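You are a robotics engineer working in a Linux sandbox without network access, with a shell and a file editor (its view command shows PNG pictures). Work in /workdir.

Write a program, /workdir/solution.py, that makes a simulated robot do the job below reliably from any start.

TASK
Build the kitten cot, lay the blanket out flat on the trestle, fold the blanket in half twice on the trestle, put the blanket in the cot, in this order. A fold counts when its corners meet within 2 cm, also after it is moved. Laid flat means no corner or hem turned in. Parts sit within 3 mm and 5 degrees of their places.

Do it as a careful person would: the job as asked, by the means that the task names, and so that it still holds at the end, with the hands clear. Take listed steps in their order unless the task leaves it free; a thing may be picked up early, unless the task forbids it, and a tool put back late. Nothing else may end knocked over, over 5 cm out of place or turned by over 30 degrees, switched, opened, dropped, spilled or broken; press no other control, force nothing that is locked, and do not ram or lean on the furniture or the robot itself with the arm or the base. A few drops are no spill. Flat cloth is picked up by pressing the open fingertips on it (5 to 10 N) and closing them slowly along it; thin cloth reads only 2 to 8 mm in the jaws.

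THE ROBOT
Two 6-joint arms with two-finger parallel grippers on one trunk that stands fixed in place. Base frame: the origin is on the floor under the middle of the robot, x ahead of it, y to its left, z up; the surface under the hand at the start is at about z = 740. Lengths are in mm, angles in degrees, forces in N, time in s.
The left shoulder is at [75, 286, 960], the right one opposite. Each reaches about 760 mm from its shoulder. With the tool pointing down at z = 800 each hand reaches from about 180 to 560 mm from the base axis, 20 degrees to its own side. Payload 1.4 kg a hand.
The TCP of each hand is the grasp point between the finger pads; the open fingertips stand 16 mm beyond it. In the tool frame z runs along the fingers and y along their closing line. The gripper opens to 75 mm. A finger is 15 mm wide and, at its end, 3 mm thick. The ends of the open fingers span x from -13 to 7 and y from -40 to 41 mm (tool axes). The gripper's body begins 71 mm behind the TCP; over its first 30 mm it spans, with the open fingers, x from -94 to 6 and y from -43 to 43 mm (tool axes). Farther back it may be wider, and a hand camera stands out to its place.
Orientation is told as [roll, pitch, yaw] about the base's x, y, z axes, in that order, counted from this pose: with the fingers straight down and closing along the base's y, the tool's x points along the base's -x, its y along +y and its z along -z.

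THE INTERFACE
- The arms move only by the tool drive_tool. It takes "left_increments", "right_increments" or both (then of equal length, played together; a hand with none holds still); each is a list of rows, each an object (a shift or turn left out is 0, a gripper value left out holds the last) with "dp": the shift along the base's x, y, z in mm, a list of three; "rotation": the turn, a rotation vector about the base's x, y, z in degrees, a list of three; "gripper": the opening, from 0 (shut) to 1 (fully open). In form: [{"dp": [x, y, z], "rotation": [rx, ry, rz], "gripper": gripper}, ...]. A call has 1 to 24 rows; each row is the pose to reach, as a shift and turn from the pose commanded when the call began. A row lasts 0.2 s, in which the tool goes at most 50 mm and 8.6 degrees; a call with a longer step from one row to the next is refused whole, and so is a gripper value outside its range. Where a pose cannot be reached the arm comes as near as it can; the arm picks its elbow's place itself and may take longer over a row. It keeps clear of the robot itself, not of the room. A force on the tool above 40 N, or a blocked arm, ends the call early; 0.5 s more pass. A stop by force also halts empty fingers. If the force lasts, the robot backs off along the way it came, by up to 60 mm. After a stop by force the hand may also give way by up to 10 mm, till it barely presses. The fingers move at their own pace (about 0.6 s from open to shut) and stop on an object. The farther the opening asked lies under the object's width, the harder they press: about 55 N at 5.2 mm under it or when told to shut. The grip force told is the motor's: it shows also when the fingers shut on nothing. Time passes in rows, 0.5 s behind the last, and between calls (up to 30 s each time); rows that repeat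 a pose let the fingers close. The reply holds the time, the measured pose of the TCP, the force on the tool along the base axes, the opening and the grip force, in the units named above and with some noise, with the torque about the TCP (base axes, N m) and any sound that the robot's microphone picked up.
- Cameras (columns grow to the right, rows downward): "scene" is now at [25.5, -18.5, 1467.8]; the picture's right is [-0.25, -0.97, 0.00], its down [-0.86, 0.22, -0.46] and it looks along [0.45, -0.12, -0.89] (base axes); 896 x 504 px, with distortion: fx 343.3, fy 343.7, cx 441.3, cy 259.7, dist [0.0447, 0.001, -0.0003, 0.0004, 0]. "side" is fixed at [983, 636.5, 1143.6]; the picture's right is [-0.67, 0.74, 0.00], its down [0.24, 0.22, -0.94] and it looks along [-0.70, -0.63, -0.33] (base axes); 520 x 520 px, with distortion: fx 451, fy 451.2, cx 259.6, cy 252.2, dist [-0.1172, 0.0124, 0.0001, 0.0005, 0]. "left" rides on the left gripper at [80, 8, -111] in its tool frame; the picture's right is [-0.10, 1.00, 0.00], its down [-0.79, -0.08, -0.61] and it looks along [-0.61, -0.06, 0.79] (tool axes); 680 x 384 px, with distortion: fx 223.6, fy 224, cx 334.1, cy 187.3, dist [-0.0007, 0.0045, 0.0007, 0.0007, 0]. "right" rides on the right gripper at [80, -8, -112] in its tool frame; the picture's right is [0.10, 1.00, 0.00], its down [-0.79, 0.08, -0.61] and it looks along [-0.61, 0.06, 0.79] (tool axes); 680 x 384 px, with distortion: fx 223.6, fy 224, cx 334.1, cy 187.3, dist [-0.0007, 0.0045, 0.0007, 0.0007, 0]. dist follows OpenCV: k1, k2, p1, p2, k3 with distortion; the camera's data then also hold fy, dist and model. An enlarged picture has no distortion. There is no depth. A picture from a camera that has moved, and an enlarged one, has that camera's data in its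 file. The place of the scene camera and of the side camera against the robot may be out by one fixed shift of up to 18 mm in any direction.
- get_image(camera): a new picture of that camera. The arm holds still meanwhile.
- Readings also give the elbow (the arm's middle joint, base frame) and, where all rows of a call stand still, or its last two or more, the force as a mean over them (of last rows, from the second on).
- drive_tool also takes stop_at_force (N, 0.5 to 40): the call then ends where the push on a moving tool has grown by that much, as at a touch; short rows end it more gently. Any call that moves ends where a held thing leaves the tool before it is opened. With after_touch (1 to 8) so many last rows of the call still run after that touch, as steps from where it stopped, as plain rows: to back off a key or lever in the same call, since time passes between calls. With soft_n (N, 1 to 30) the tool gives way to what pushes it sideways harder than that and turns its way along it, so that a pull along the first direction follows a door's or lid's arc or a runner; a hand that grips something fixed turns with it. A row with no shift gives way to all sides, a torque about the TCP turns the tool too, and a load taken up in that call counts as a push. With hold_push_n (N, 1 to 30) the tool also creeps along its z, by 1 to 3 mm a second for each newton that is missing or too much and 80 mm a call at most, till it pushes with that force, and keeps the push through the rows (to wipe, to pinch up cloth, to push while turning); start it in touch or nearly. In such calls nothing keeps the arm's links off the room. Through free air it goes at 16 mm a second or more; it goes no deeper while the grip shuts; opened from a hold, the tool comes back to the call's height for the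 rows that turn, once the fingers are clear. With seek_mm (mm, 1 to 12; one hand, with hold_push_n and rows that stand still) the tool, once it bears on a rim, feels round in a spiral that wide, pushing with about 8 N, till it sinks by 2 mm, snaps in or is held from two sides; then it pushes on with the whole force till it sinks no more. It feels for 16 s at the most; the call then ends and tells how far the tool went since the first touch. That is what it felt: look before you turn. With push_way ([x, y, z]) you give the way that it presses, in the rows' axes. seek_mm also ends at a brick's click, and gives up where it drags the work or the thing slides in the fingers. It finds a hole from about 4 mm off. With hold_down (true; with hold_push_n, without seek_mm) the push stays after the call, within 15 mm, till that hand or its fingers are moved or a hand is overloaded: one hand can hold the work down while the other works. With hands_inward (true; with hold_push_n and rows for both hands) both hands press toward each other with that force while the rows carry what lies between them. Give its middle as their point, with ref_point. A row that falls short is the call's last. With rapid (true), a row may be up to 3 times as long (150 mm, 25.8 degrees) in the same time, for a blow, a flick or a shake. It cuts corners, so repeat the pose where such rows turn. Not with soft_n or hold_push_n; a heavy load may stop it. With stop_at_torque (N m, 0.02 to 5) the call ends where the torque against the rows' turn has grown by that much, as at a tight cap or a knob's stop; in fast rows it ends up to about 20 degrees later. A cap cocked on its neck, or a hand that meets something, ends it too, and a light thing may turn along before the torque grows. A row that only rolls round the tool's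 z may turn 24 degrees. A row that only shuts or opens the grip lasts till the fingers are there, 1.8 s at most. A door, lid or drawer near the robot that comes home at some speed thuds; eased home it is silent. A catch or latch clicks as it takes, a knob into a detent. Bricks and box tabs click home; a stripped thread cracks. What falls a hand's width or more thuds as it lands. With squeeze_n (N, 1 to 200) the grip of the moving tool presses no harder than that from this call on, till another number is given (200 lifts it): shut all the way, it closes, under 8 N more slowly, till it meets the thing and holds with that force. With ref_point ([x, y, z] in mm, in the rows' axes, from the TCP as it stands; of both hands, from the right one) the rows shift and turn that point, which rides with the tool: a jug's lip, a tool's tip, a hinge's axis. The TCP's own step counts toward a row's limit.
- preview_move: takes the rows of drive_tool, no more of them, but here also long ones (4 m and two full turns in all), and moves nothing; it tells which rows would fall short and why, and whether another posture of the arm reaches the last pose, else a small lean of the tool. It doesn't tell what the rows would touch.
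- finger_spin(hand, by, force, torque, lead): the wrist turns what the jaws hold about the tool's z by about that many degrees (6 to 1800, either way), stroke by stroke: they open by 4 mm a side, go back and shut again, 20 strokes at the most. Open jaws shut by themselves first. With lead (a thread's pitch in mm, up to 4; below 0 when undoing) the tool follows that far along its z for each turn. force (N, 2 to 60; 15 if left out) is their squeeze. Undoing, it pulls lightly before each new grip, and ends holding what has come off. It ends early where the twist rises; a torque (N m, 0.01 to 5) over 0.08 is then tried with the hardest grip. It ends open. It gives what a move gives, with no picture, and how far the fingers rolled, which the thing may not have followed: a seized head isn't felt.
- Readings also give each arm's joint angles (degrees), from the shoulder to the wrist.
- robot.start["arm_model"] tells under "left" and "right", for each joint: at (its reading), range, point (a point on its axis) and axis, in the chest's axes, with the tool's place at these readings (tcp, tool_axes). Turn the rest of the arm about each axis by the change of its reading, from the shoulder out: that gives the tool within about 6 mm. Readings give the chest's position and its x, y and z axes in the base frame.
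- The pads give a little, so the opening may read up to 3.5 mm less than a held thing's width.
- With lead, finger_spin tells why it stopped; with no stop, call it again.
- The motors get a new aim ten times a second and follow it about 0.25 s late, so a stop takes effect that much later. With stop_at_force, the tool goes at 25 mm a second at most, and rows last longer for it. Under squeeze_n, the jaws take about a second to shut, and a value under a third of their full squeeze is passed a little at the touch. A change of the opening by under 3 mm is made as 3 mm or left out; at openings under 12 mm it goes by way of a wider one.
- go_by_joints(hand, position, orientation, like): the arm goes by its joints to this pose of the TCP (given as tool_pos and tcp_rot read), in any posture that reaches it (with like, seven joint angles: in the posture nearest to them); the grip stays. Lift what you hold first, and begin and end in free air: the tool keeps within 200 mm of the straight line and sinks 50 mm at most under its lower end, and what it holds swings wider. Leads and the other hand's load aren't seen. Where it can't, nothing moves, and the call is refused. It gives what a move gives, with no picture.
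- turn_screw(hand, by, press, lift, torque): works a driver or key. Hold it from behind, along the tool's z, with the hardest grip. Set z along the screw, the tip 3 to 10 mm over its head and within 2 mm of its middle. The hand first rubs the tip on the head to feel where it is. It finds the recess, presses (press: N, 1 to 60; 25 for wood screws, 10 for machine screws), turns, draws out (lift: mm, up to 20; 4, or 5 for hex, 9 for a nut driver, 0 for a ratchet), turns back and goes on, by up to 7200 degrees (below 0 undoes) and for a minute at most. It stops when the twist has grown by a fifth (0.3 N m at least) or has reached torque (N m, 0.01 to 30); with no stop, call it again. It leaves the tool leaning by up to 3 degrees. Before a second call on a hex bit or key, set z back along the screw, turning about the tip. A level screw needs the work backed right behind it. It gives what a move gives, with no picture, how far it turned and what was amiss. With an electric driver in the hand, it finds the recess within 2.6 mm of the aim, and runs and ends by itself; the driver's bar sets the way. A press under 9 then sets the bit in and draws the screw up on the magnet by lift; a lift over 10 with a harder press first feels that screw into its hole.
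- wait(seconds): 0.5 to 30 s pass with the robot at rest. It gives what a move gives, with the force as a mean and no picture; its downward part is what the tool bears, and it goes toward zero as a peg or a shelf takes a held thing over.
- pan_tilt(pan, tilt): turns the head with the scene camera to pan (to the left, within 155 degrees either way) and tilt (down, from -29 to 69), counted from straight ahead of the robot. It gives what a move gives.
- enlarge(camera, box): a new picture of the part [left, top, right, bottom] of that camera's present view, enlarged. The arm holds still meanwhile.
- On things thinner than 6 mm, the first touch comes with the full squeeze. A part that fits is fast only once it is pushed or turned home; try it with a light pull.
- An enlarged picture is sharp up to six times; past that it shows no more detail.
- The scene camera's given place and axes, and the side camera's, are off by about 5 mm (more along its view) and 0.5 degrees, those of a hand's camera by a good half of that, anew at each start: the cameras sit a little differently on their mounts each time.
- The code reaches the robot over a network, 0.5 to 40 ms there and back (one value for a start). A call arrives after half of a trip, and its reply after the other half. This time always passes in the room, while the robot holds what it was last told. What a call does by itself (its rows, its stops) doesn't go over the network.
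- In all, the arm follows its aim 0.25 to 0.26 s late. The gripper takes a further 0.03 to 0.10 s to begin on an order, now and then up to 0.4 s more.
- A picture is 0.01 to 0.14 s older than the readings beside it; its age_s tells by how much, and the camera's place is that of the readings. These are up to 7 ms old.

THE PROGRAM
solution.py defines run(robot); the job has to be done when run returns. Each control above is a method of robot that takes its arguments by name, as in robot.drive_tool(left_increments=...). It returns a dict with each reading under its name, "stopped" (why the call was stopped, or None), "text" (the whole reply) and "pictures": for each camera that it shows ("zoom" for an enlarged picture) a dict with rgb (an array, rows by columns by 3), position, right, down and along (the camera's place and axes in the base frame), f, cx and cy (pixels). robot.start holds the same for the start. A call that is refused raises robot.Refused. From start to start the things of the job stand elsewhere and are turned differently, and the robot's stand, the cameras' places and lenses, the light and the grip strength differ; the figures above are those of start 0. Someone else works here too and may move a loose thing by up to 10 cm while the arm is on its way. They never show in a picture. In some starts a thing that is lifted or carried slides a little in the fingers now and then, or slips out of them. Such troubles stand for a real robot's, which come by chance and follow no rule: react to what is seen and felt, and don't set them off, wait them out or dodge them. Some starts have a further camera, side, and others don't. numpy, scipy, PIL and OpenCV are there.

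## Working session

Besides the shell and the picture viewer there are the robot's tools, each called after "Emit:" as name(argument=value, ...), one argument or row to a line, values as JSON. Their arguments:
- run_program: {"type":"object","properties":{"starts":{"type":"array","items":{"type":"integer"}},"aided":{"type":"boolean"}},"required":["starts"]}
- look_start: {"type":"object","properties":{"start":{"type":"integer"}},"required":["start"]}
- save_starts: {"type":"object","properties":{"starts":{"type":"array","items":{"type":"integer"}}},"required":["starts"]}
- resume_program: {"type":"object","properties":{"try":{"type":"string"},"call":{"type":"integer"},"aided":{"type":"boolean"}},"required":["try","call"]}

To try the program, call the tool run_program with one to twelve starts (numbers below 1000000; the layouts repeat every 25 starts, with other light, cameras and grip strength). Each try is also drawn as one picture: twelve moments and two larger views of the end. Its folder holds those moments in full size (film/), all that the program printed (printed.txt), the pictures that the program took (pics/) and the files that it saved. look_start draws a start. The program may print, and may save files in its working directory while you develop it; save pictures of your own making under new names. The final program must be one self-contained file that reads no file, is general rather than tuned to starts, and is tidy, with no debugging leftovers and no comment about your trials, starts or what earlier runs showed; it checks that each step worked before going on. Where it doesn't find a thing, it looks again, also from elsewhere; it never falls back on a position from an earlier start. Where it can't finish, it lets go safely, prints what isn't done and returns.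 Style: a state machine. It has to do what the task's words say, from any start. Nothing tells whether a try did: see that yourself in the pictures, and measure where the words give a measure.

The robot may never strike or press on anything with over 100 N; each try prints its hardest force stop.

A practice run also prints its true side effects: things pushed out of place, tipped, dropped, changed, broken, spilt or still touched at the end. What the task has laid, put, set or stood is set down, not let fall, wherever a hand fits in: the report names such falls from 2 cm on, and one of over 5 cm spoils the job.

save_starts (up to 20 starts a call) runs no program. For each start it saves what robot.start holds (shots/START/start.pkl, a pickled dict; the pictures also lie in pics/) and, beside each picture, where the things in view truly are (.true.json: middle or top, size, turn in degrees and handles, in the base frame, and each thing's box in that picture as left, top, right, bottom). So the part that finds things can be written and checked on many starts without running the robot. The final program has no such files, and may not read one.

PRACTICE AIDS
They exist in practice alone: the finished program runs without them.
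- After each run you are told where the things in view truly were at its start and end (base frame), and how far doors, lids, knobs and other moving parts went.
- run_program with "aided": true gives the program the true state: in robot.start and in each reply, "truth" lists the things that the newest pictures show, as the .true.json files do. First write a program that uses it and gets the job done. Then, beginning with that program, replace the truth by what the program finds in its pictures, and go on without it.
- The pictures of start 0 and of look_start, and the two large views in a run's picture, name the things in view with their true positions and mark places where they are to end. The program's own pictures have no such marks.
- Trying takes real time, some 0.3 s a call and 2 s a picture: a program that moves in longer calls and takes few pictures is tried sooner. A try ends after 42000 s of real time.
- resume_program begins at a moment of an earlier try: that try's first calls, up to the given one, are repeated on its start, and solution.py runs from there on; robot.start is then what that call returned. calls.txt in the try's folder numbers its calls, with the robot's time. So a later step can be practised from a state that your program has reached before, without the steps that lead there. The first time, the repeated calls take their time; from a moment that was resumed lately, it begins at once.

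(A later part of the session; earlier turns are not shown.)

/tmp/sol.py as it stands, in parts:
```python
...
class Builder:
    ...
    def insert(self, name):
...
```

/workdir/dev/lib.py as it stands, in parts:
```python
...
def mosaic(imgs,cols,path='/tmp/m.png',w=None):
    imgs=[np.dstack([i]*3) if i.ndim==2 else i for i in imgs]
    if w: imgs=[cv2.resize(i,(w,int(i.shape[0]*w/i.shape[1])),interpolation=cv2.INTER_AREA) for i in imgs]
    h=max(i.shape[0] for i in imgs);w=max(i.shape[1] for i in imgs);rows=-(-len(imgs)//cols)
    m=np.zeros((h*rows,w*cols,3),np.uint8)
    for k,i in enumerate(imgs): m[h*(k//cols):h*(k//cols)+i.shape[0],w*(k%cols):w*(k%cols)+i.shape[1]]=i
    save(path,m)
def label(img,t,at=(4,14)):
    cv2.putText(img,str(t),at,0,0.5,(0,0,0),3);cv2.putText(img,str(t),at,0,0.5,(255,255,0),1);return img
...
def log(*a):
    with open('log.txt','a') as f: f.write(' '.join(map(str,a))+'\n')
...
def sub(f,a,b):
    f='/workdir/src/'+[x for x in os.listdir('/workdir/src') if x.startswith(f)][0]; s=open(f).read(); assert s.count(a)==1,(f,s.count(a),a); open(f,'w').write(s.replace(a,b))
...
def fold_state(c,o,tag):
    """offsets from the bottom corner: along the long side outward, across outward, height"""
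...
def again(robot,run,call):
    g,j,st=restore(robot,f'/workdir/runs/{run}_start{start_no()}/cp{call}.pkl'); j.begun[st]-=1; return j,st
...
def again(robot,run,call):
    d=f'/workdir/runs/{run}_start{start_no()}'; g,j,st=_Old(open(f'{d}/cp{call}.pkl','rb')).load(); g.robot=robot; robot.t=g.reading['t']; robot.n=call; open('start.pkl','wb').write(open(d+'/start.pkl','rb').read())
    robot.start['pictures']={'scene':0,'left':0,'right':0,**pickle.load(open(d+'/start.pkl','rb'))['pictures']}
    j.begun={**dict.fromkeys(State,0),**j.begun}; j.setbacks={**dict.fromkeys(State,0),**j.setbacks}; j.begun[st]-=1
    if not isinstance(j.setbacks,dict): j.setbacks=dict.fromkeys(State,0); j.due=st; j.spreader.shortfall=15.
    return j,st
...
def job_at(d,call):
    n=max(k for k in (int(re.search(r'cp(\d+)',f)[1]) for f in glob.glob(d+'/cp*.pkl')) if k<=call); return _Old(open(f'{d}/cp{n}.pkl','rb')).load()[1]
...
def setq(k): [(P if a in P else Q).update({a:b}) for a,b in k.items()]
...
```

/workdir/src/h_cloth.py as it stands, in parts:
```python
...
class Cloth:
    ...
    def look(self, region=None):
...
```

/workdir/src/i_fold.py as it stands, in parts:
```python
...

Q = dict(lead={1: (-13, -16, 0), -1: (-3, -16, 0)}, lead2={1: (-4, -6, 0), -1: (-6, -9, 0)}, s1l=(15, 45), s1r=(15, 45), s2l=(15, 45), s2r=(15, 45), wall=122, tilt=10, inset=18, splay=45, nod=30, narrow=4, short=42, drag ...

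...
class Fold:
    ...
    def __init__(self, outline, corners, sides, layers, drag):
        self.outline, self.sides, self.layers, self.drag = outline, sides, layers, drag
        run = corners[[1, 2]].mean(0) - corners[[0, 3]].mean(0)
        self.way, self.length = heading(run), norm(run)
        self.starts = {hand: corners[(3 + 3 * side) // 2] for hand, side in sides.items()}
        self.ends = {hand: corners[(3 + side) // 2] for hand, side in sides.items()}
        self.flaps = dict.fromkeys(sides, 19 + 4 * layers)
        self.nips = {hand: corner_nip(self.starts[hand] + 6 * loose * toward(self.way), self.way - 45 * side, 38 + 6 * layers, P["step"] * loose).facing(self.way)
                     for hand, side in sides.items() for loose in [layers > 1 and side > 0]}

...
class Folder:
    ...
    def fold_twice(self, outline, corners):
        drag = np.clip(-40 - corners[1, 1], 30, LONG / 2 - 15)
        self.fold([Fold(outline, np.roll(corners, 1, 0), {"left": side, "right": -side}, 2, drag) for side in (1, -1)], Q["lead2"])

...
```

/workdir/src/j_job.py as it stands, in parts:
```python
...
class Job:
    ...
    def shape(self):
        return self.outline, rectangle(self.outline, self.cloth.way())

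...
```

Emit:
resume_program(
  try="098_start12",
  call=102,
  aided=true,
)

```text
start 12: the program ran to its end; ended at 224 s after 9 calls; force stops 0; side effects: kb blanket is still touched; picture: runs/110_start12/film.png
truly, at the start (base frame, mm): headboard middle [432.0, 232.0, 820.0], turned 12.0 degrees; footboard middle [443.0, 183.0, 781.0], turned 12.0 degrees; blanket middle [467.0, -175.0, 764.0], its own corners [[423.0, -102.0, 755.0], [554.0, -69.0, 751.0], [430.0, -196.0, 776.0], [301.0, -252.0, 743.0]], 22% lying open; trestle top [630.0, -100.0, 740.0], turned -90.0 degrees; cot top [485.0, -520.0, 768.0], turned -90.0 degrees; board rack middle [437.0, 207.0, 753.0], turned 12.0 degrees; kitten cot middle [485.0, -520.0, 782.0], turned -90.0 degrees
truly, at the end (base frame, mm): headboard middle [430.0, 422.0, 820.0], turned 12.0 degrees; footboard middle [441.0, 374.0, 781.0], turned 12.0 degrees; blanket middle [443.0, 39.0, 753.0], its own corners [[493.0, -65.0, 801.0], [489.0, -54.0, 793.0], [513.0, -82.0, 743.0], [483.0, -51.0, 777.0]], 25% lying open; trestle top [630.0, -100.0, 740.0], turned -90.0 degrees; cot top [485.0, -520.0, 768.0], turned -90.0 degrees; cot leaflet middle [805.0, 35.0, 873.0], turned -85.0 degrees; board rack middle [435.0, 398.0, 753.0], turned 12.0 degrees
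```

Emit:
resume_program(
  try="098_start12",
  call=102,
  aided=true,
)

```text
start 12: the program ran to its end; ended at 226 s after 10 calls; force stops 0; side effects: kb blanket is still touched; picture: runs/111_start12/film.png
truly, at the start (base frame, mm): headboard middle [432.0, 232.0, 820.0], turned 12.0 degrees; footboard middle [443.0, 183.0, 781.0], turned 12.0 degrees; blanket middle [467.0, -175.0, 764.0], its own corners [[423.0, -102.0, 755.0], [554.0, -69.0, 751.0], [430.0, -196.0, 776.0], [301.0, -252.0, 743.0]], 22% lying open; trestle top [630.0, -100.0, 740.0], turned -90.0 degrees; cot top [485.0, -520.0, 768.0], turned -90.0 degrees; board rack middle [437.0, 207.0, 753.0], turned 12.0 degrees; kitten cot middle [485.0, -520.0, 782.0], turned -90.0 degrees
truly, at the end (base frame, mm): headboard middle [430.0, 422.0, 820.0], turned 12.0 degrees; footboard middle [441.0, 374.0, 781.0], turned 12.0 degrees; blanket middle [411.0, 43.0, 754.0], its own corners [[435.0, -70.0, 804.0], [431.0, -58.0, 795.0], [428.0, -50.0, 774.0], [429.0, -54.0, 779.0]], 25% lying open; trestle top [630.0, -100.0, 740.0], turned -90.0 degrees; cot top [485.0, -520.0, 768.0], turned -90.0 degrees; cot leaflet middle [805.0, 35.0, 873.0], turned -85.0 degrees; board rack middle [435.0, 398.0, 753.0], turned 12.0 degrees
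```

Emit:
resume_program(
  try="098_start12",
  call=102,
  aided=true,
)

```text
start 12: the program ran to its end; ended at 226 s after 10 calls; force stops 0; side effects: kb blanket is still touched; picture: runs/112_start12/film.png
truly, at the start (base frame, mm): headboard middle [432.0, 232.0, 820.0], turned 12.0 degrees; footboard middle [443.0, 183.0, 781.0], turned 12.0 degrees; blanket middle [467.0, -175.0, 764.0], its own corners [[423.0, -102.0, 755.0], [554.0, -69.0, 751.0], [430.0, -196.0, 776.0], [301.0, -252.0, 743.0]], 22% lying open; trestle top [630.0, -100.0, 740.0], turned -90.0 degrees; cot top [485.0, -520.0, 768.0], turned -90.0 degrees; board rack middle [437.0, 207.0, 753.0], turned 12.0 degrees; kitten cot middle [485.0, -520.0, 782.0], turned -90.0 degrees
truly, at the end (base frame, mm): headboard middle [430.0, 422.0, 820.0], turned 12.0 degrees; footboard middle [441.0, 374.0, 781.0], turned 12.0 degrees; blanket middle [414.0, 42.0, 753.0], its own corners [[434.0, -66.0, 782.0], [450.0, -60.0, 796.0], [435.0, -58.0, 771.0], [433.0, -62.0, 778.0]], 25% lying open; trestle top [630.0, -100.0, 740.0], turned -90.0 degrees; cot top [485.0, -520.0, 768.0], turned -90.0 degrees; cot leaflet middle [805.0, 35.0, 873.0], turned -85.0 degrees; board rack middle [435.0, 398.0, 753.0], turned 12.0 degrees
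```

```bash
cd /workdir && for r in 110 111 112; do echo == $r; grep -v '^   #' runs/${r}_start12/log.txt | cut -c1-220; done
```

```text
== 110
BEGIN Mon Jan  4 10:05:53 2027 t4(robot,gap=30,nod=18)
[104 t=211.5 r=12] pin [ 0.1  1.5 11.1] [ 0.2 -0.3 -0.9] 
[105 t=211.5 r=13] anew [[-46, 2, 3], [-54, 3, 6], [-64, 3, 12], [-33, 1, 23]] 
[108 t=219.5 r=63] pressed [(array([ 0.4, -0.9,  1.7]), array([ 0.1,  0.4, -0.9]))] 
[111 t=224.0 r=97] pinched [('r', 6.8, array([-12,  10,  37]))] CORNER [[-12, 1, 0], [-18, -1, 15], [-29, 2, 23], [-55, -3, -34]] d001_pinched.jpg
END
== 111
BEGIN Mon Jan  4 10:08:17 2027 t4(robot,gap=30,nod=18,drag=(-70,0),sway=2)
[104 t=211.7 r=10] pin [ 0.7  1.  11.6] [ 0.4 -0.5 -0.8] 
[106 t=213.7 r=22] anew [[-46, 7, 3], [-54, 8, 6], [-65, 10, 12], [-34, 5, 23]] 
[109 t=221.3 r=65] pressed [(array([-0.1, -1.2,  1. ]), array([-0.1,  0.3, -0.9]))] 
[112 t=225.8 r=101] pinched [('r', 7.6, array([-16,   6,  37]))] CORNER [[-10, 0, -3], [-14, 0, 1], [-18, 1, 17], [-30, 5, 26]] d001_pinched.jpg
END
== 112
BEGIN Mon Jan  4 10:10:46 2027 t4(robot,gap=30,push=0,margin=7,drag=(-70,0),sway=2)
[104 t=211.7 r=9] pin [ 0.6  1.1 11.4] [ 0.4 -0.5 -0.8] 
[106 t=213.7 r=20] anew [[-52, 5, 3], [-60, 6, 6], [-70, 8, 11], [-38, 3, 26]] 
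[109 t=221.5 r=67] pressed [(array([ 0.4, -0.6, -0.7]), array([-0.1,  0.2, -1. ]))] 
[112 t=226.0 r=101] pinched [('r', 7.0, array([ 0,  0, 36]))] CORNER [[-10, 7, -5], [-12, 11, 1], [-16, 13, 5], [-21, -3, 19]] d001_pinched.jpg
END
```

```bash
cd /workdir && cat > /tmp/a.py <<'E'
import re,glob,sys
for run in sys.argv[1:]:
  for d in sorted(glob.glob(f'runs/{run}_start*')):
    L=[l.strip() for l in open(d+'/log.txt') if not l.startswith('   #')]; st=None
    for l in L:
        m=re.search(r'STATE (\w+)',l)
        if m: st=m[1]
        if l.startswith('FOLD1'): print(d[5:],l[l.index(' A '):],end=' | ')
        if st=='FOLD_TWICE':
            if 'pressed' in l: print(re.sub(r'array|\s+',' ',l[l.index('pressed')+8:]).split(')),')[0],end=' ')
            if 'pinched' in l: print(re.search(r"\('l', [\d.]+",l)[0][5:],re.search(r'CORNER \[\[.*?\]\]',l)[0][7:],end=' ')
            if ' stage ' in l: print(re.search(r' z \[.*?\]',l)[0],re.search(r' C \[\[.*?\]\]',l)[0],end=' ')
        if l.startswith('FOLD2'): print('\n        ',l[l.index(']')+1:])
E
python3 /tmp/a.py 098; ls runs | cut -c1-3 | uniq -c | tail -45 | tr '\n' ' '
```

```text
098_start0  A [24, -7, 19] B [13, -10, 21] | [( ([-2.5, 0.5, -5.8]),  ([ 0.1, -0.2, -1. ]  6.1 [[3, -7, 3], [-7, 3, 24]] 098_start1  A [20, -2, 9] B [13, -10, 36] | [( ([ 0.4, 1. , -0.4]),  ([ 0.1, -0.3, -1. ]  6.4 [[2, -3, 4], [0, 11, 5]]  z [ 0.1  0.1 -1. ]  C [[-10, -4, 3], [2, -4, 14], [-50, -9, 28], [-33, -26, 30]] 
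          [13, -2, 11] [-4, 2, 28] [1, -14, 26] max 17
098_start10  A [17, 4, 17] B [1, 3, 10] | [( ([-1.2, 0.4, -1.2]),  ([ 0. , -0.2, -1. ]  4.3 [[-7, -4, 7], [-13, 16, 20]]  z [ 0.3 -0.  -1. ]  C [[-3, 1, 3], [-4, 5, 9], [-26, -25, 37], [-46, -7, 43]] 
          [0, 4, 9] [9, 10, 13] [-8, -19, 20] max 33
098_start11  A [22, -2, 11] B [11, -11, 25] | [( ([-1.3, 1. , 0.3]),  ([ 0.1, -0.3, -1. ]  6.4 [[-1, 1, -1], [-5, 16, 8]]  z [ 0.3  0.1 -1. ]  C [[-3, 1, 3], [1, -6, 23], [-32, -19, 28], [-51, -7, 30]] 
          [7, -7, 22] [-6, 7, 27] [-10, -17, 44] max 25
098_start12  A [23, -2, 25] B [9, 6, 13] | [( ([-0.6, 2.6, -1. ]),  ([ 0.1, -0.3, -1. ]  5.9 [[-3, 0, 2], [-14, 20, 22]]  z [ 0.4  0.1 -0.9]  C [[-3, -4, 3], [2, 2, 10], [-30, -21, 29], [-54, -2, 39]] 
          [7, 5, 6] [15, 12, 11] [-8, -7, 23] max 30
098_start12  A [14, -2, 11] B [10, -10, 3] | [( ([-0.3, -0.1, 0.1]),  ([ 0.1, -0.3, -1. ]  6.5 [[-2, 0, -1], [-8, 12, 14]]  z [ 0.2 -0.1 -1. ]  C [[-7, 0, 3], [0, -8, 5], [-30, -24, 29], [-50, -10, 36]] 
          [8, -8, 5] [5, -3, 18] [-8, -20, 32] max 21
098_start13  A [20, -9, 14] B [9, -6, 7] | [( ([ 1. , 1.2, -1.2]),  ([ 0. , -0.2, -1. ]  7.1 [[0, 8, -1], [-5, 17, 18]]  z [ 0.3 -0.  -1. ]  C [[-5, 9, 3], [1, 4, 9], [-39, -20, 23], [-55, -4, 37]] 
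          [6, -7, 8] [8, -10, 13] [-6, -14, 38] max 15
098_start14  A [26, -12, 9] B [12, -21, 11] | [( ([ 0. , 0.4, -0.7]),  ([ 0. , -0.2, -1. ]  6.4 [[-5, -1, 0], [-7, 5, 6]]  z [ 0.4 -0.  -0.9]  C [[-8, 6, 3], [1, -17, 9], [-30, -23, 29], [-42, -15, 31]] 
          [8, -21, 8] [5, -9, 26] [1, -21, 42] max 22
098_start15  A [20, -7, 9] B [15, -12, 11] | [( ([0.5, 0.4, 0.6]),  ([ 0.1, -0.3, -1. ]  6.5 [[0, 2, -1], [-8, 13, 16]]  z [ 0.4  0.1 -0.9]  C [[2, 1, 3], [8, -9, 13], [-34, -25, 25], [-52, -8, 34]] 
          [6, -15, 12] [-3, -3, 17] [-9, -13, 34] max 16
098_start15  A [24, -11, 9] B [8, -8, 14] | [( ([-2.1, 1.9, 0.1]),  ([ 0. , -0.2, -1. ]  6.1 [[0, 8, -1], [-5, 18, 11]]  z [ 0.1  0.1 -1. ]  C [[1, 7, 3], [3, 1, 9], [-31, -20, 21], [-42, -10, 32]] 
          [4, -6, 8] [-12, -3, 24] [-13, -12, 27] max 18
098_start2  A [18, -5, 9] B [13, -18, 24] | [( ([-0.8, -0. , -0.5]),  ([ 0. , -0.2, -1. ]  5.0 [[-7, -4, 2], [-17, 9, 19]]  z [ 0.4 -0.  -0.9]  C [[-7, 6, 4], [1, -8, 16], [-34, -19, 28], [-54, -9, 34]] 
          [10, -12, 9] [12, 9, 15] [-2, -6, 27] max 21
098_start5  A [17, -2, 9] B [16, -6, 9] | [( ([-0.3, 1. , -4. ]),  ([ 0. , -0.2, -1. ]  6.9 [[-4, -6, 1], [-17, 0, 29]]  z [ 0.3  0.1 -1. ]  C [[-6, 11, 3], [6, 7, 16], [-27, -23, 26], [-49, -14, 49]] 
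          [13, -6, 9] [11, 5, 21] [8, -10, 32] max 15
098_start7  A [14, -3, 18] B [7, -1, 24] | [( ([-0.9, 0.9, -0.4]),  ([ 0.1, -0.3, -1. ]  6.8 [[0, -2, -1], [-12, 10, 23]]  z [ 0.1  0.1 -1. ]  C [[-6, -5, 3], [-1, 1, 12], [-31, -20, 25], [-52, -4, 40]] 
          [5, 4, 15] [3, 10, 21] [-7, -3, 25] max 16
098_start7  A [23, 4, 18] B [8, -7, 14] | [( ([ 0.2, 0.8, -0.9]),  ([ 0. , -0.2, -1. ]  6.1 [[-3, -3, 6], [-12, 13, 22]]  z [ 0.2 -0.1 -1. ]  C [[-11, 5, 3], [-8, -4, 20], [-29, -25, 36], [-54, -10, 46]] 
          [7, -5, 12] [10, 3, 18] [1, -26, 21] max 30
098_start9  A [23, -19, 20] B [6, -12, 20] | [( ([-2.3, 1.4, -2.6]),  ([ 0.1, -0.3, -1. ]  7.2 [[1, 6, 0], [-2, 8, 17]]  z [ 0.2 -0.1 -1. ]  C [[-5, 3, 3], [-3, -9, 20], [-36, -27, 24], [-45, -17, 36]] 
          [7, -10, 13] [3, -12, 17] [-4, -14, 36] max 14
      1 068       1 069       1 070       1 071       1 072       1 073       6 074       8 075       8 076       1 077       1 078       1 079       1 080       1 081       1 082      12 083       1 084       1 085       1 086       1 087       1 088       1 089       1 090       1 091       1 092       1 093       1 094       1 095       1 096       1 097      12 098       1 099       1 100       1 101       1 102       1 103       1 104       1 105       1 106       1 107       1 108       1 109       1 110       1 111       1 112 
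```

```bash
cd /workdir && grep -n "STATE FOLD\|checkpoint" runs/098_start12/log.txt | head -20; python3 - <<'E'
import sys; sys.path.insert(0,'dev')
from lib import *
sub('i','38 + 6 * layers, P["step"] * loose)','Q["deep"] if loose else 38 + 6 * layers, P["step"] * loose)')
sub('i','Q = dict(','Q = dict(deep=50, ')
E
cat >> dev/t2.py <<'E'
def t5(robot,call,run='098',**k):
    j,st=again(robot,run,call); setq(k); c=j.cloth; j.fold_twice(); fold_state(c,c.look(),'2')
E
```

```text
1:checkpoint 3
8:checkpoint 10
11:checkpoint 11
27:checkpoint 54
32:checkpoint 56
34:[56 t=122.2 r=690] STATE FOLD_ONCE 
47:checkpoint 72
49:checkpoint 74
55:checkpoint 78
56:[78 t=157.7 r=883] STATE FOLD_TWICE 
69:checkpoint 97
71:checkpoint 99
77:checkpoint 102
91:checkpoint 122
95:checkpoint 123
100:checkpoint 137
110:checkpoint 152
115:checkpoint 154
117:checkpoint 154
120:checkpoint 155
```

```bash
cd /workdir && cat > dev/queue.txt <<'E'
t5(robot,78,press=16,step=5)
t5(robot,78,deep=36,press=12,step=6)
t5(robot,78,deep=50,press=10,step=2)
E
```

```text
(no output)
```

Emit:
resume_program(
  try="098_start12",
  call=78,
  aided=true,
)

```text
start 12: the program ran to its end; ended at 204 s after 24 calls; force stops 0; side effects: none; picture: runs/113_start12/film.png
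truly, at the start (base frame, mm): headboard middle [432.0, 232.0, 820.0], turned 12.0 degrees; footboard middle [443.0, 183.0, 781.0], turned 12.0 degrees; blanket middle [467.0, -175.0, 764.0], its own corners [[423.0, -102.0, 755.0], [554.0, -69.0, 751.0], [430.0, -196.0, 776.0], [301.0, -252.0, 743.0]], 22% lying open; trestle top [630.0, -100.0, 740.0], turned -90.0 degrees; cot top [485.0, -520.0, 768.0], turned -90.0 degrees; board rack middle [437.0, 207.0, 753.0], turned 12.0 degrees; kitten cot middle [485.0, -520.0, 782.0], turned -90.0 degrees
truly, at the end (base frame, mm): headboard middle [430.0, 422.0, 820.0], turned 12.0 degrees; footboard middle [441.0, 374.0, 781.0], turned 12.0 degrees; blanket middle [457.0, 39.0, 752.0], its own corners [[542.0, -103.0, 756.0], [519.0, -83.0, 771.0], [528.0, -91.0, 743.0], [534.0, -95.0, 747.0]], 26% lying open; trestle top [630.0, -100.0, 740.0], turned -90.0 degrees; cot top [485.0, -520.0, 768.0], turned -90.0 degrees; cot leaflet middle [805.0, 35.0, 873.0], turned -85.0 degrees; kitten cot middle [485.0, -520.0, 782.0], turned -90.0 degrees; board rack middle [435.0, 398.0, 753.0], turned 12.0 degrees
```

Emit:
resume_program(
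  try="098_start12",
  call=78,
  aided=true,
)

```text
start 12: the program ran to its end; ended at 210 s after 24 calls; force stops 0; side effects: none; picture: runs/114_start12/film.png
truly, at the start (base frame, mm): headboard middle [432.0, 232.0, 820.0], turned 12.0 degrees; footboard middle [443.0, 183.0, 781.0], turned 12.0 degrees; blanket middle [467.0, -175.0, 764.0], its own corners [[423.0, -102.0, 755.0], [554.0, -69.0, 751.0], [430.0, -196.0, 776.0], [301.0, -252.0, 743.0]], 22% lying open; trestle top [630.0, -100.0, 740.0], turned -90.0 degrees; cot top [485.0, -520.0, 768.0], turned -90.0 degrees; board rack middle [437.0, 207.0, 753.0], turned 12.0 degrees; kitten cot middle [485.0, -520.0, 782.0], turned -90.0 degrees
truly, at the end (base frame, mm): headboard middle [430.0, 422.0, 820.0], turned 12.0 degrees; footboard middle [441.0, 374.0, 781.0], turned 12.0 degrees; blanket middle [440.0, 45.0, 752.0], its own corners [[530.0, -84.0, 764.0], [509.0, -78.0, 765.0], [515.0, -89.0, 743.0], [520.0, -94.0, 748.0]], 26% lying open; trestle top [630.0, -100.0, 740.0], turned -90.0 degrees; cot top [485.0, -520.0, 768.0], turned -90.0 degrees; cot leaflet middle [805.0, 35.0, 873.0], turned -85.0 degrees; kitten cot middle [485.0, -520.0, 782.0], turned -90.0 degrees; board rack middle [435.0, 398.0, 753.0], turned 12.0 degrees
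```

Emit:
resume_program(
  try="098_start12",
  call=78,
  aided=true,
)

```text
start 12: the program ran to its end; ended at 209 s after 24 calls; force stops 0; side effects: none; picture: runs/115_start12/film.png
truly, at the start (base frame, mm): headboard middle [432.0, 232.0, 820.0], turned 12.0 degrees; footboard middle [443.0, 183.0, 781.0], turned 12.0 degrees; blanket middle [467.0, -175.0, 764.0], its own corners [[423.0, -102.0, 755.0], [554.0, -69.0, 751.0], [430.0, -196.0, 776.0], [301.0, -252.0, 743.0]], 22% lying open; trestle top [630.0, -100.0, 740.0], turned -90.0 degrees; cot top [485.0, -520.0, 768.0], turned -90.0 degrees; board rack middle [437.0, 207.0, 753.0], turned 12.0 degrees; kitten cot middle [485.0, -520.0, 782.0], turned -90.0 degrees
truly, at the end (base frame, mm): headboard middle [430.0, 422.0, 820.0], turned 12.0 degrees; footboard middle [441.0, 374.0, 781.0], turned 12.0 degrees; blanket middle [446.0, 34.0, 751.0], its own corners [[538.0, -106.0, 752.0], [512.0, -86.0, 764.0], [523.0, -93.0, 743.0], [527.0, -99.0, 746.0]], 27% lying open; trestle top [630.0, -100.0, 740.0], turned -90.0 degrees; cot top [485.0, -520.0, 768.0], turned -90.0 degrees; cot leaflet middle [805.0, 35.0, 873.0], turned -85.0 degrees; kitten cot middle [485.0, -520.0, 782.0], turned -90.0 degrees; board rack middle [435.0, 398.0, 753.0], turned 12.0 degrees
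```

```bash
cd /workdir && for r in 113 114 115; do echo == $r; grep -E 'BEGIN|pressed|pinched|stage|FOLD|EXC' runs/${r}_start12/log.txt | cut -c1-200; done
```

```text
== 113
BEGIN Mon Jan  4 10:23:50 2027 t5(robot,78,press=16,step=5)
[81 t=172.1 r=20] pressed [(array([-1.9,  0.5, -2.9]), array([ 0.1, -0.2, -1. ])), (array([-0.9, -2.7,  0.7]), array([ 0.4,  0.4, -0.8]))] 
[85 t=176.9 r=49] pinched [('l', 4.8, array([-6,  0, 37])), ('r', 4.6, array([-9,  6, 36]))] CORNER [[-4, 0, 3], [-9, 19, 22]] CORNER [[96, 83, 4]] d001_pinched.jpg
[97 t=195.6 r=144] stage l tip [-33, -19, 25] off [1, -1, 2] z [ 0.4  0.1 -0.9] C [[5, -6, 3], [9, 0, 11], [-30, -23, 33], [-52, -5, 43]] r tip [-29, 59, 24] off [0, 3, 1] z [-0.3  0.6 -0.8] C [] d004
FOLD2 [210 268 214 251] [3, 6, 7] [11, 15, 16] [-7, -10, 31] max 30
== 114
BEGIN Mon Jan  4 10:27:10 2027 t5(robot,78,deep=36,press=12,step=6)
[81 t=172.2 r=20] pressed [(array([-0.3,  2.5, -1.5]), array([ 0.1, -0.3, -0.9])), (array([-0.7, -0.9,  2.1]), array([ 0.4,  0.4, -0.8]))] 
[85 t=176.9 r=41] pinched [('l', 3.6, array([-4,  0, 38])), ('r', 6.7, array([-11,   9,  39]))] CORNER [[-1, 0, 1], [-4, 10, 9]] CORNER [[100, 95, 0]] d001_pinched.jpg
[97 t=195.7 r=132] stage l tip [-32, -18, 25] off [0, 0, 2] z [ 0.3  0.1 -1. ] C [[-4, -6, 3], [-1, 1, 11], [-25, -19, 31], [-38, -11, 33]] r tip [-27, 49, 23] off [0, 1, 0] z [-0.3  0.6 -0.8] C [] d0
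FOLD2 [199 269 214 257] [4, 5, 8] [-6, 14, 24] [-10, -7, 25] max 21
== 115
BEGIN Mon Jan  4 10:30:35 2027 t5(robot,78,deep=50,press=10,step=2)
[81 t=172.1 r=21] pressed [(array([-1.4,  0.5,  0.7]), array([ 0.2, -0.2, -1. ])), (array([-0.3, -0.2,  3.7]), array([ 0.4,  0.4, -0.8]))] 
[85 t=176.5 r=47] pinched [('l', 7.2, array([-4, -1, 38])), ('r', 4.4, array([-9,  6, 37]))] CORNER [[-2, 0, 1], [-4, 21, 22]] CORNER [[98, 82, 2]] d001_pinched.jpg
[97 t=195.2 r=144] stage l tip [-30, -20, 23] off [-1, -2, 0] z [ 0.1  0.2 -1. ] C [[0, -1, 2], [3, 5, 10], [-22, -20, 28], [-45, -11, 47]] r tip [-29, 54, 24] off [-2, 3, 1] z [ 0.1  0.8 -0.7] C [] d
FOLD2 [210 272 211 257] [6, 4, 6] [12, 16, 12] [-6, -11, 24] max 32
```

```bash
cd /workdir && rm -f /tmp/m.png; ls runs/115_start12/*.jpg; python3 -c "
import sys; sys.path.insert(0,'dev')
from lib import *
ims=[]
for r in (114,115):
    F=sorted(glob.glob(f'runs/{r}_start12/d*.jpg'))
    for f in F:
        a=np.array(Image.open(f)); a=a[:,:360] if 'pinched' in f else a; k=min(560/a.shape[1],420/a.shape[0]); ims.append(label(cv2.resize(a,None,fx=k,fy=k,interpolation=cv2.INTER_AREA),f[5:]))
mosaic(ims,3)"
```

```text
runs/115_start12/d001_pinched.jpg
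runs/115_start12/d002_blanket.jpg
runs/115_start12/d003_blanket.jpg
runs/115_start12/d004_stage.jpg
runs/115_start12/d005_blanket.jpg
runs/115_start12/d006_zoom.jpg
```

View /tmp/m.png

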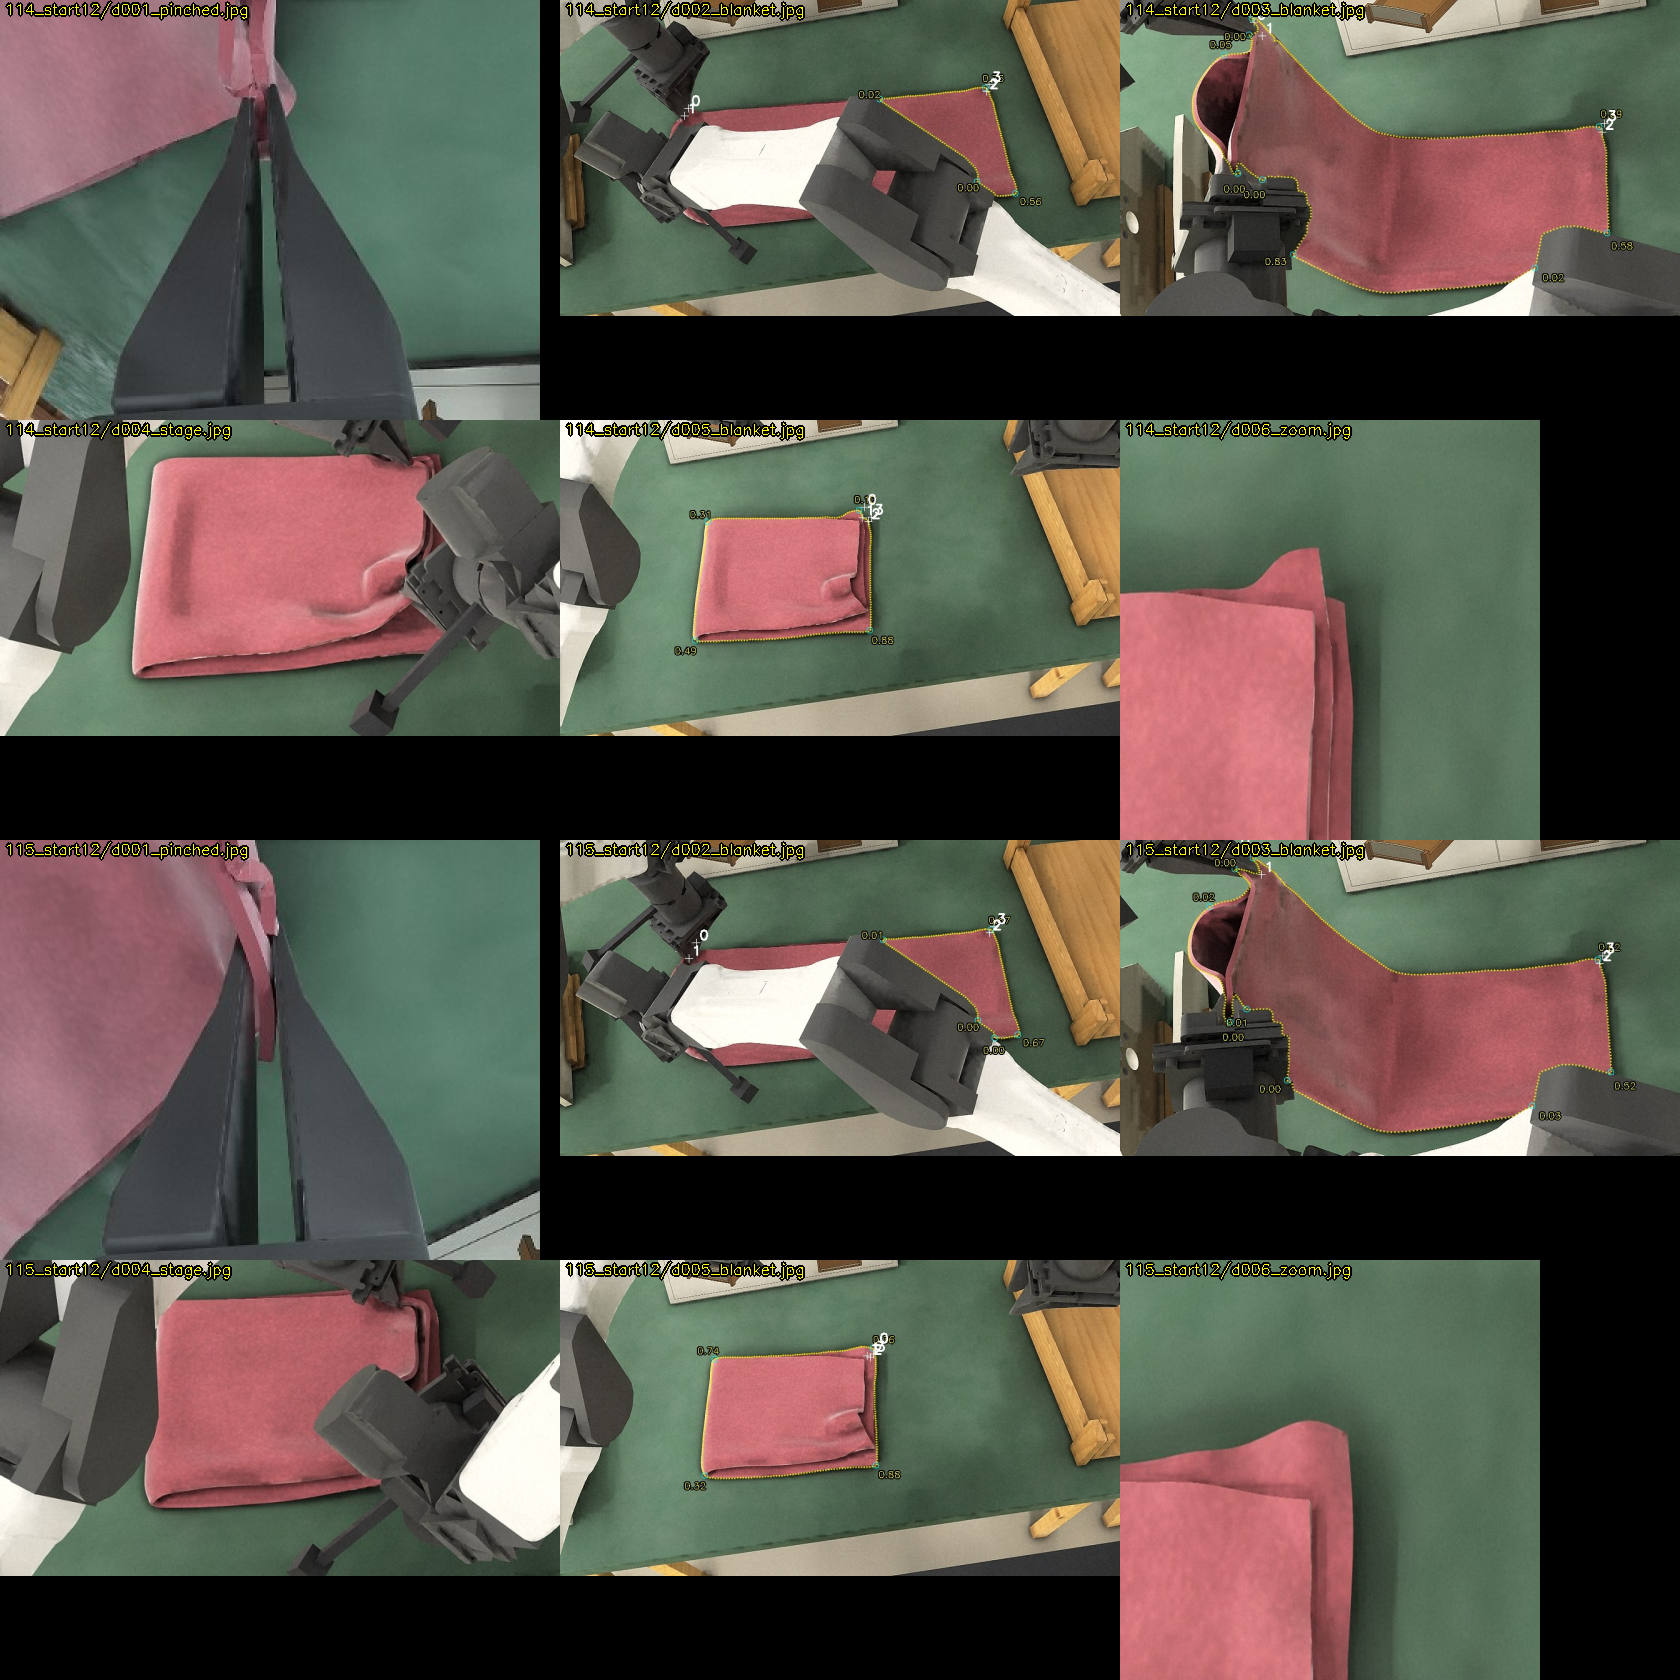

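```bash
cd /workdir && cat > /tmp/a.py <<'E'
import sys; sys.path.insert(0,'dev')
from lib import *
rows=[];r1=[]
for run in sys.argv[1:]:
  for d in sorted(glob.glob(f'runs/{run}_start*')):
    L=[l.strip() for l in open(d+'/log.txt') if not l.startswith('   #')]; st=None
    for l in L:
        m=re.search(r'\[(\d+) .*STATE (\w+)',l)
        if m:
            st=m[2]
            if st=='FOLD_ONCE': ids=job_at(d,int(m[1])).cloth.ids; cor=None
        if st=='FOLD_ONCE' and 'pinched' in l: cor=re.findall(r'CORNER (\[\[.*?\]\])',l); gaps=re.findall(r"\('[lr]', ([\d.]+)",l)
        if st=='FOLD_ONCE' and ' flap ' in l and cor:
            k='right' in l; r1.append((ids[[3,0][k]],'lr'[k],gaps[k],cor[k],l.split()[5]))
        if l.startswith('FOLD1'): A=np.array(eval(re.search(r' A (\[.*?\])',l)[1]))
        if st=='FOLD_TWICE' and 'pinched' in l: g=re.search(r"\('l', [\d.]+",l)[0][5:],re.search(r'CORNER \[\[.*?\]\]',l)[0][7:]
        if l.startswith('FOLD2'):
            c0,c3,c2=[np.array(eval(x)) for x in re.findall(r'\[-?\d+, -?\d+, -?\d+\]',l)]; rows.append((ids[2],ids,d[5:],A[:2].tolist(),((c3-c2)[:2]+A[:2]*(1,-1)).tolist(),int(c2[2]),*g))
for r in sorted(rows): print(*r)
for r in sorted(r1): print(*r,end=' | ')
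E
python3 /tmp/a.py 098 083
```

```text
0 [2, 3, 0, 1] 083_start12 [24, 1] [45, 10] 22  3.6 [[-2, 9, 0], [-10, 23, 12]]
0 [2, 3, 0, 1] 083_start16 [9, 4] [29, 5] 23  3.9 [[-5, 5, 0], [-12, 8, 14]]
0 [2, 3, 0, 1] 083_start9 [12, -2] [33, 2] 25  7.0 [[0, 8, 1], [-3, 10, 11]]
0 [2, 3, 0, 1] 098_start10 [17, 4] [34, 25] 20  4.3 [[-7, -4, 7], [-13, 16, 20]]
0 [2, 3, 0, 1] 098_start5 [17, -2] [20, 17] 32  6.9 [[-4, -6, 1], [-17, 0, 29]]
0 [2, 3, 0, 1] 098_start7 [14, -3] [24, 16] 25  6.8 [[0, -2, -1], [-12, 10, 23]]
0 [2, 3, 0, 1] 098_start7 [23, 4] [32, 25] 21  6.1 [[-3, -3, 6], [-12, 13, 22]]
1 [3, 2, 1, 0] 083_start1 [17, 13] [37, 6] 22  3.8 [[4, -3, 2], [-6, 22, 17]]
1 [3, 2, 1, 0] 083_start10 [21, -3] [38, 18] 30  4.0 [[-7, 6, 3], [-13, 16, 16]]
1 [3, 2, 1, 0] 083_start11 [15, -4] [35, 6] 25  5.0 [[-5, 9, 3], [-13, 21, 14]]
1 [3, 2, 1, 0] 083_start13 [21, -6] [26, 7] 32  6.2 [[0, 11, 0], [-3, 20, 12]]
1 [3, 2, 1, 0] 083_start14 [25, -2] [22, 21] 26  3.6 [[-7, 6, 0], [-14, 19, 11]]
1 [3, 2, 1, 0] 083_start15 [17, -4] [36, 20] 26  3.4 [[0, 6, -1], [-6, 12, 11]]
1 [3, 2, 1, 0] 083_start2 [19, 7] [38, 8] 24  3.8 [[-4, -6, 0], [-13, 11, 11]]
1 [3, 2, 1, 0] 083_start7 [21, -8] [39, 25] 29  4.9 [[-3, 3, 5], [-12, 17, 19]]
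1 [3, 2, 1, 0] 098_start11 [22, -2] [26, 26] 44  6.4 [[-1, 1, -1], [-5, 16, 8]]
1 [3, 2, 1, 0] 098_start12 [23, -2] [46, 21] 23  5.9 [[-3, 0, 2], [-14, 20, 22]]
1 [3, 2, 1, 0] 098_start13 [20, -9] [34, 13] 38  7.1 [[0, 8, -1], [-5, 17, 18]]
1 [3, 2, 1, 0] 098_start14 [26, -12] [30, 24] 42  6.4 [[-5, -1, 0], [-7, 5, 6]]
1 [3, 2, 1, 0] 098_start15 [20, -7] [26, 17] 34  6.5 [[0, 2, -1], [-8, 13, 16]]
1 [3, 2, 1, 0] 098_start2 [18, -5] [32, 20] 27  5.0 [[-7, -4, 2], [-17, 9, 19]]
1 [3, 2, 1, 0] 098_start9 [23, -19] [30, 21] 36  7.2 [[1, 6, 0], [-2, 8, 17]]
2 [0, 1, 2, 3] 098_start15 [24, -11] [25, 20] 27  6.1 [[0, 8, -1], [-5, 18, 11]]
3 [1, 0, 3, 2] 083_start11 [20, 9] [215, 89] 35  2.4 [[-3, 12, 2], [-31, -7, -38]]
3 [1, 0, 3, 2] 098_start1 [20, -2] [15, 18] 26  6.4 [[2, -3, 4], [0, 11, 5]]
3 [1, 0, 3, 2] 098_start12 [14, -2] [27, 19] 32  6.5 [[-2, 0, -1], [-8, 12, 14]]
0 l 2.4 [[3, 9, 13]] 19.82 | 0 l 2.4 [[5, 6, 10]] 22.93 | 0 l 2.5 [[0, -3, 11]] 24.76 | 0 l 2.5 [[10, -1, 12]] 22.44 | 0 l 2.5 [[9, 5, 13]] 24.59 | 0 l 2.6 [[6, 0, 15]] 24.60 | 0 l 2.6 [[7, -18, 15]] 23.52 | 0 l 2.6 [[8, -1, -2]] 20.47 | 0 l 2.8 [[10, -6, 0]] 20.68 | 0 l 2.9 [[0, -1, 14]] 20.35 | 0 l 3.0 [[12, -3, 0]] 23.77 | 0 l 3.4 [[2, 0, -1]] 27.11 | 0 l 3.4 [[7, 9, -3]] 22.43 | 0 l 3.4 [[8, 1, -1]] 26.08 | 0 l 3.8 [[5, 1, 1]] 24.60 | 0 r 2.5 [[0, -3, 18]] 23.05 | 1 l 2.4 [[7, 1, 12]] 22.11 | 1 l 2.5 [[12, -4, 17]] 23.06 | 1 l 2.6 [[-1, -4, 21]] 20.38 | 1 l 2.6 [[-2, 0, 17]] 24.32 | 1 l 3.1 [[2, -2, -4]] 22.66 | 1 l 3.2 [[11, -7, 9]] 25.73 | 1 l 3.4 [[6, -4, 7]] 26.38 | 1 l 3.8 [[6, -4, 0]] 19.76 | 1 l 5.0 [[-3, -5, 1]] 22.43 | 1 l 6.1 [[11, -5, 9]] 25.41 | 1 r 1.9 [[-17, -19, 18]] 19.87 | 1 r 2.6 [[2, -6, 16]] 20.44 | 1 r 3.4 [[0, -13, 16]] 23.50 | 1 r 3.8 [[-29, -11, 3]] 26.76 | 1 r 3.8 [[-4, -10, 5]]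 22.57 | 2 l 2.6 [[-1, -3, -1]] 19.30 | 2 l 2.6 [[7, -5, 13]] 24.94 | 2 l 2.7 [[8, 9, 12]] 21.70 | 2 l 2.8 [[10, 0, 14]] 20.94 | 2 l 2.9 [[6, -2, 15]] 24.79 | 2 r 2.5 [[8, 1, 2]] 24.30 | 2 r 2.6 [[-3, -22, 14]] 24.14 | 2 r 2.6 [[0, -11, -1]] 21.58 | 2 r 2.6 [[0, -14, 15]] 23.62 | 2 r 2.7 [[-2, -14, 19]] 20.91 | 2 r 2.8 [[0, -10, 0]] 21.79 | 2 r 3.0 [[-1, -8, 0]] 25.35 | 2 r 3.4 [[1, -2, 0]] 24.87 | 2 r 3.4 [[2, 8, 0]] 24.51 | 2 r 5.0 [[-6, -7, -2]] 27.80 | 3 l 2.9 [[9, -1, 16]] 25.36 | 3 r 2.4 [[-3, -18, 15]] 18.84 | 3 r 2.5 [[-7, -15, 21]] 22.20 | 3 r 2.5 [[4, -6, 18]] 18.60 | 3 r 2.6 [[-2, -9, 19]] 22.95 | 3 r 2.7 [[0, -14, 20]] 22.00 | 3 r 2.7 [[1, -4, 27]] 22.72 | 3 r 2.7 [[4, 0, 24]] 23.12 | 3 r 3.2 [[-10, -21, 13]] 22.89 | 3 r 3.2 [[-5, -19, 18]] 18.78 | 3 r 3.4 [[2, 5, 20]] 25.12 | 3 r 3.5 [[-1, -9, -2]] 23.54 | 3 r 3.6 [[-1, -6, -3]] 22.95 | 3 r 3.8 [[0, -9, 0]] 21.31 | 3 r 4.0 [[0, -10, 7]] 21.90 | 3 r 7.8 [[-12, -19, 13]] 25.30 | 
```

```bash
cd /workdir && sed -n '/def step_aside/,/def find_blanket/p' src/e_survey.py | head -90; sed -n '/def find_blanket/,/def expect_blanket/p' src/e_survey.py; sed -n '/^def colour_masks/,/^def /p' src/*.py; grep -n "spared" src/*.py
```

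```text
    def step_aside(self, hands, points):
        """Moves arms as little as it takes for the head camera to see the points."""
        rig, goals = self.rig, {}
        for hand in hands:
            if sight(rig.view.eye, points, rig.balls(hand)).min() > 12:
                continue
            now = rig.posture(hand)
            joints = np.array([(SIDE[hand] * swing, *bends, 0, np.clip(now[5] + SIDE[hand] * swing - now[0], -100, 100))
                               for swing in range(-40, 146, 5)
                               for bends in ((-12, 110, 70), (10, 95, 65), (35, 60, 70), (60, 30, 60))], float)
            balls = arm_balls(hand, joints)
            costs = (np.abs(joints - now).max(1) + 6 * np.maximum(15 - sight(rig.view.eye, points, balls).min(1), 0)
                     + 1e3 * (np.minimum(clearance(balls, self.boxes()), between(balls, rig.balls(OTHER[hand]))) < 35))
            goals[hand] = tool_pose(hand, joints[np.argmin(costs)])
        if goals:
            rig.travel(goals, self.boxes())

    def make_way(self, hand, poses):
        """Takes the other arm out of the way of a hand that is to go to these poses."""
        rig = self.rig
        balls = arm_balls(hand, solve_arm(hand, np.asarray(poses))[0], load=rig.load[hand])
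        for which in (2, 0):
            if between(balls, rig.balls(OTHER[hand])).min() < 80:
                self.rest([OTHER[hand]], which)

    def close_up(self, subjects, points, camera="scene"):
        """A close-up of some things, in which the robot and the other boards count as hidden."""
        rig = self.rig
        picture = rig.close_up(points, 8, camera)
        solids = [apply(pose, part * (1.02, 1.6, 1.03)) for name, pose in self.boards.items() if name not in subjects
                  for part in BOARDS[name]]
        for hand in HANDS:
            if "cot" in subjects and len(rig.load[hand]):
                solids.append(apply(rig.pose(hand), rig.load[hand][:, None, :3] + block(*[(-8, 8)] * 3)).reshape(-1, 3))
            picture.hidden |= shade(picture, arm_balls(hand, rig.joints(hand), rig.gap(hand)), 3 if hand == camera else 9)
        picture.hidden |= fill(picture, solids + ([] if camera in HANDS else [BEAM + 3 * EX]))
        return picture

    def view_from(self, hand, name, pose):
        """Views of a board over the cot by a hand's camera, whose place is taken from the cot."""
        solids = [apply(pose, part) for part in BOARDS[name]]
        picture = self.close_up([name], np.concatenate([apply(self.cot, COT_RIM), *solids]), hand)
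        seen, support = fit_shape([(picture, wooden(picture), COT)], self.cot, (25, 8), (1, 6), solids, 1.0)
        trace("view", support, (inverse(self.cot) @ seen)[:3, 3], turn_vector((inverse(self.cot) @ seen)[:3, :3]))
        if support < 0.5:
            return []
        picture.pose = self.cot @ inverse(seen) @ picture.pose
        face = [part[part[:, 1] * apply(inverse(pose), picture.eye)[1] > 0] for part in BOARDS[name]]
        return [(picture, looks(picture), parts) for parts in (face, BOARDS[name])]

    def see_board(self, name, guess, loose, lookout=None):
        """The pose of a board near a guess, or None; a second view may come from the lookout hand."""
        picture = self.close_up([name], apply(guess, np.concatenate(BOARDS[name])))
        picture.hidden |= fill(picture, [apply(pose, solid) for pose, solid in ((self.rack, RACK), (self.leaflet, LEAFLET[0]))
                                         if pose is not None])
        views = [(picture, colourless(picture), BOARDS[name])] + (self.view_from(lookout, name, guess) if lookout else [])
        sides = [apply(self.cot, part) for part in COT_BOXES[1:]]
        for picture, _, _ in views:
            picture.hidden |= fill(picture, [side for side in sides if apply(inverse(guess), side)[:, 2].max() > 0
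                                             and guess[2, 3] < TABLE_Z + POST_TOP + 25])
        pose, support = fit_shape(views, guess, (24, 6), loose, swelling=1.0)
        trace("board", name, support, (inverse(guess) @ pose)[:3, 3], turn_vector((inverse(guess) @ pose)[:3, :3]), board=name, pose=inverse(self.cot) @ pose, show=(picture, BOARDS[name], pose))
        return pose if support > (0.7 if len(views) > 1 else 0.55) else None

    def balance_colours(self):
        """Scales the colours so that the robot's own grey beam has none."""
        view = self.rig.view
        pixels = view.pixels(block(np.linspace(60, 135, 12), np.linspace(-200, 200, 40), [900]))
        colour = np.median(sample(cv2.blur(view.rgb, (5, 5)), pixels[view.shows(pixels, 3)]), 0)
        if np.isfinite(colour).all():
            self.rig.gains = self.rig.gains * np.clip(colour[1] / colour, 0.8, 1.25)

    def find_table(self, view):
        top = largest(opened(colour_masks(view)["green"], 5), 0.06)
        if top.sum() < 0.04 * top.size:
            return False
        rim = np.concatenate(cv2.findContours(top.view(np.uint8), cv2.RETR_EXTERNAL, cv2.CHAIN_APPROX_NONE)[0])
        centre, size, angle = cv2.minAreaRect(view.on_level(rim[:, 0], TABLE_Z)[:, :2].astype(np.float32))
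        angle += 90 * (size[0] > size[1])
        angle += 180 * (toward(angle)[:2] @ centre < 0)
        self.table, self.table_size = frame(turn(EZ, angle), at_height(centre, TABLE_Z)), np.sort(size)
        return True

    def face_table(self):
        """Turns the head to the trestle, where it then stays."""
        rig = self.rig
        for pan in (None, 0, 50, -50):
            if pan is not None:
                rig.reading = rig.robot.pan_tilt(pan=pan, tilt=55)
            if self.find_table(rig.look()):
    def find_blanket(self):
        """The blanket's outline, from a close-up of where it was or else from a search of the trestle."""
        rig = self.rig
        for search in (self.heap is None, True):
            if search:
                around = Outline(rig.look(), self.on_table).points
            else:
                around = apply(self.heap[0], self.heap[1] * (1, 1, 0))
            picture = rig.close_up(around, 14)
            outline = Outline(picture, self.on_table, search)
            if len(outline.points) and picture.shows(picture.pixels(outline.points), 3).all():
                break
        self.expect_blanket(outline.points)
        return outline

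    def expect_blanket(self, points):
def colour_masks(picture):
    red, blue = tints(picture.rgb)
    light = cv2.GaussianBlur(picture.rgb[..., 1], (0, 0), 0.8)
    green = (red < -0.11) & (blue > -0.42) & (blue < -0.04)
    level = np.median(light[green]) if green.any() else 100.0
    return {"green": green, "lawn": (red < 0) & (blue < -0.45),
            "wood": (red > 0.13) & (red < 0.5) & (blue < -0.3),
            "cloth": (red > 0.17) & (blue > -0.14) & (red + blue > 0.17),
            "white": (np.abs(red - 0.02) < 0.11) & (blue > -0.26) & (light > min(1.05 * level, 150))}


def largest(mask, share=1.0):
src/g_build.py:110:        self.holder = self.grip = self.spared = None
src/g_build.py:163:        if self.spared is not None:
src/g_build.py:164:            fits &= norm(holds - self.spared) > 150
src/j_job.py:186:        self.builder.spared = self.folder.tuck_in(*self.shape())
```

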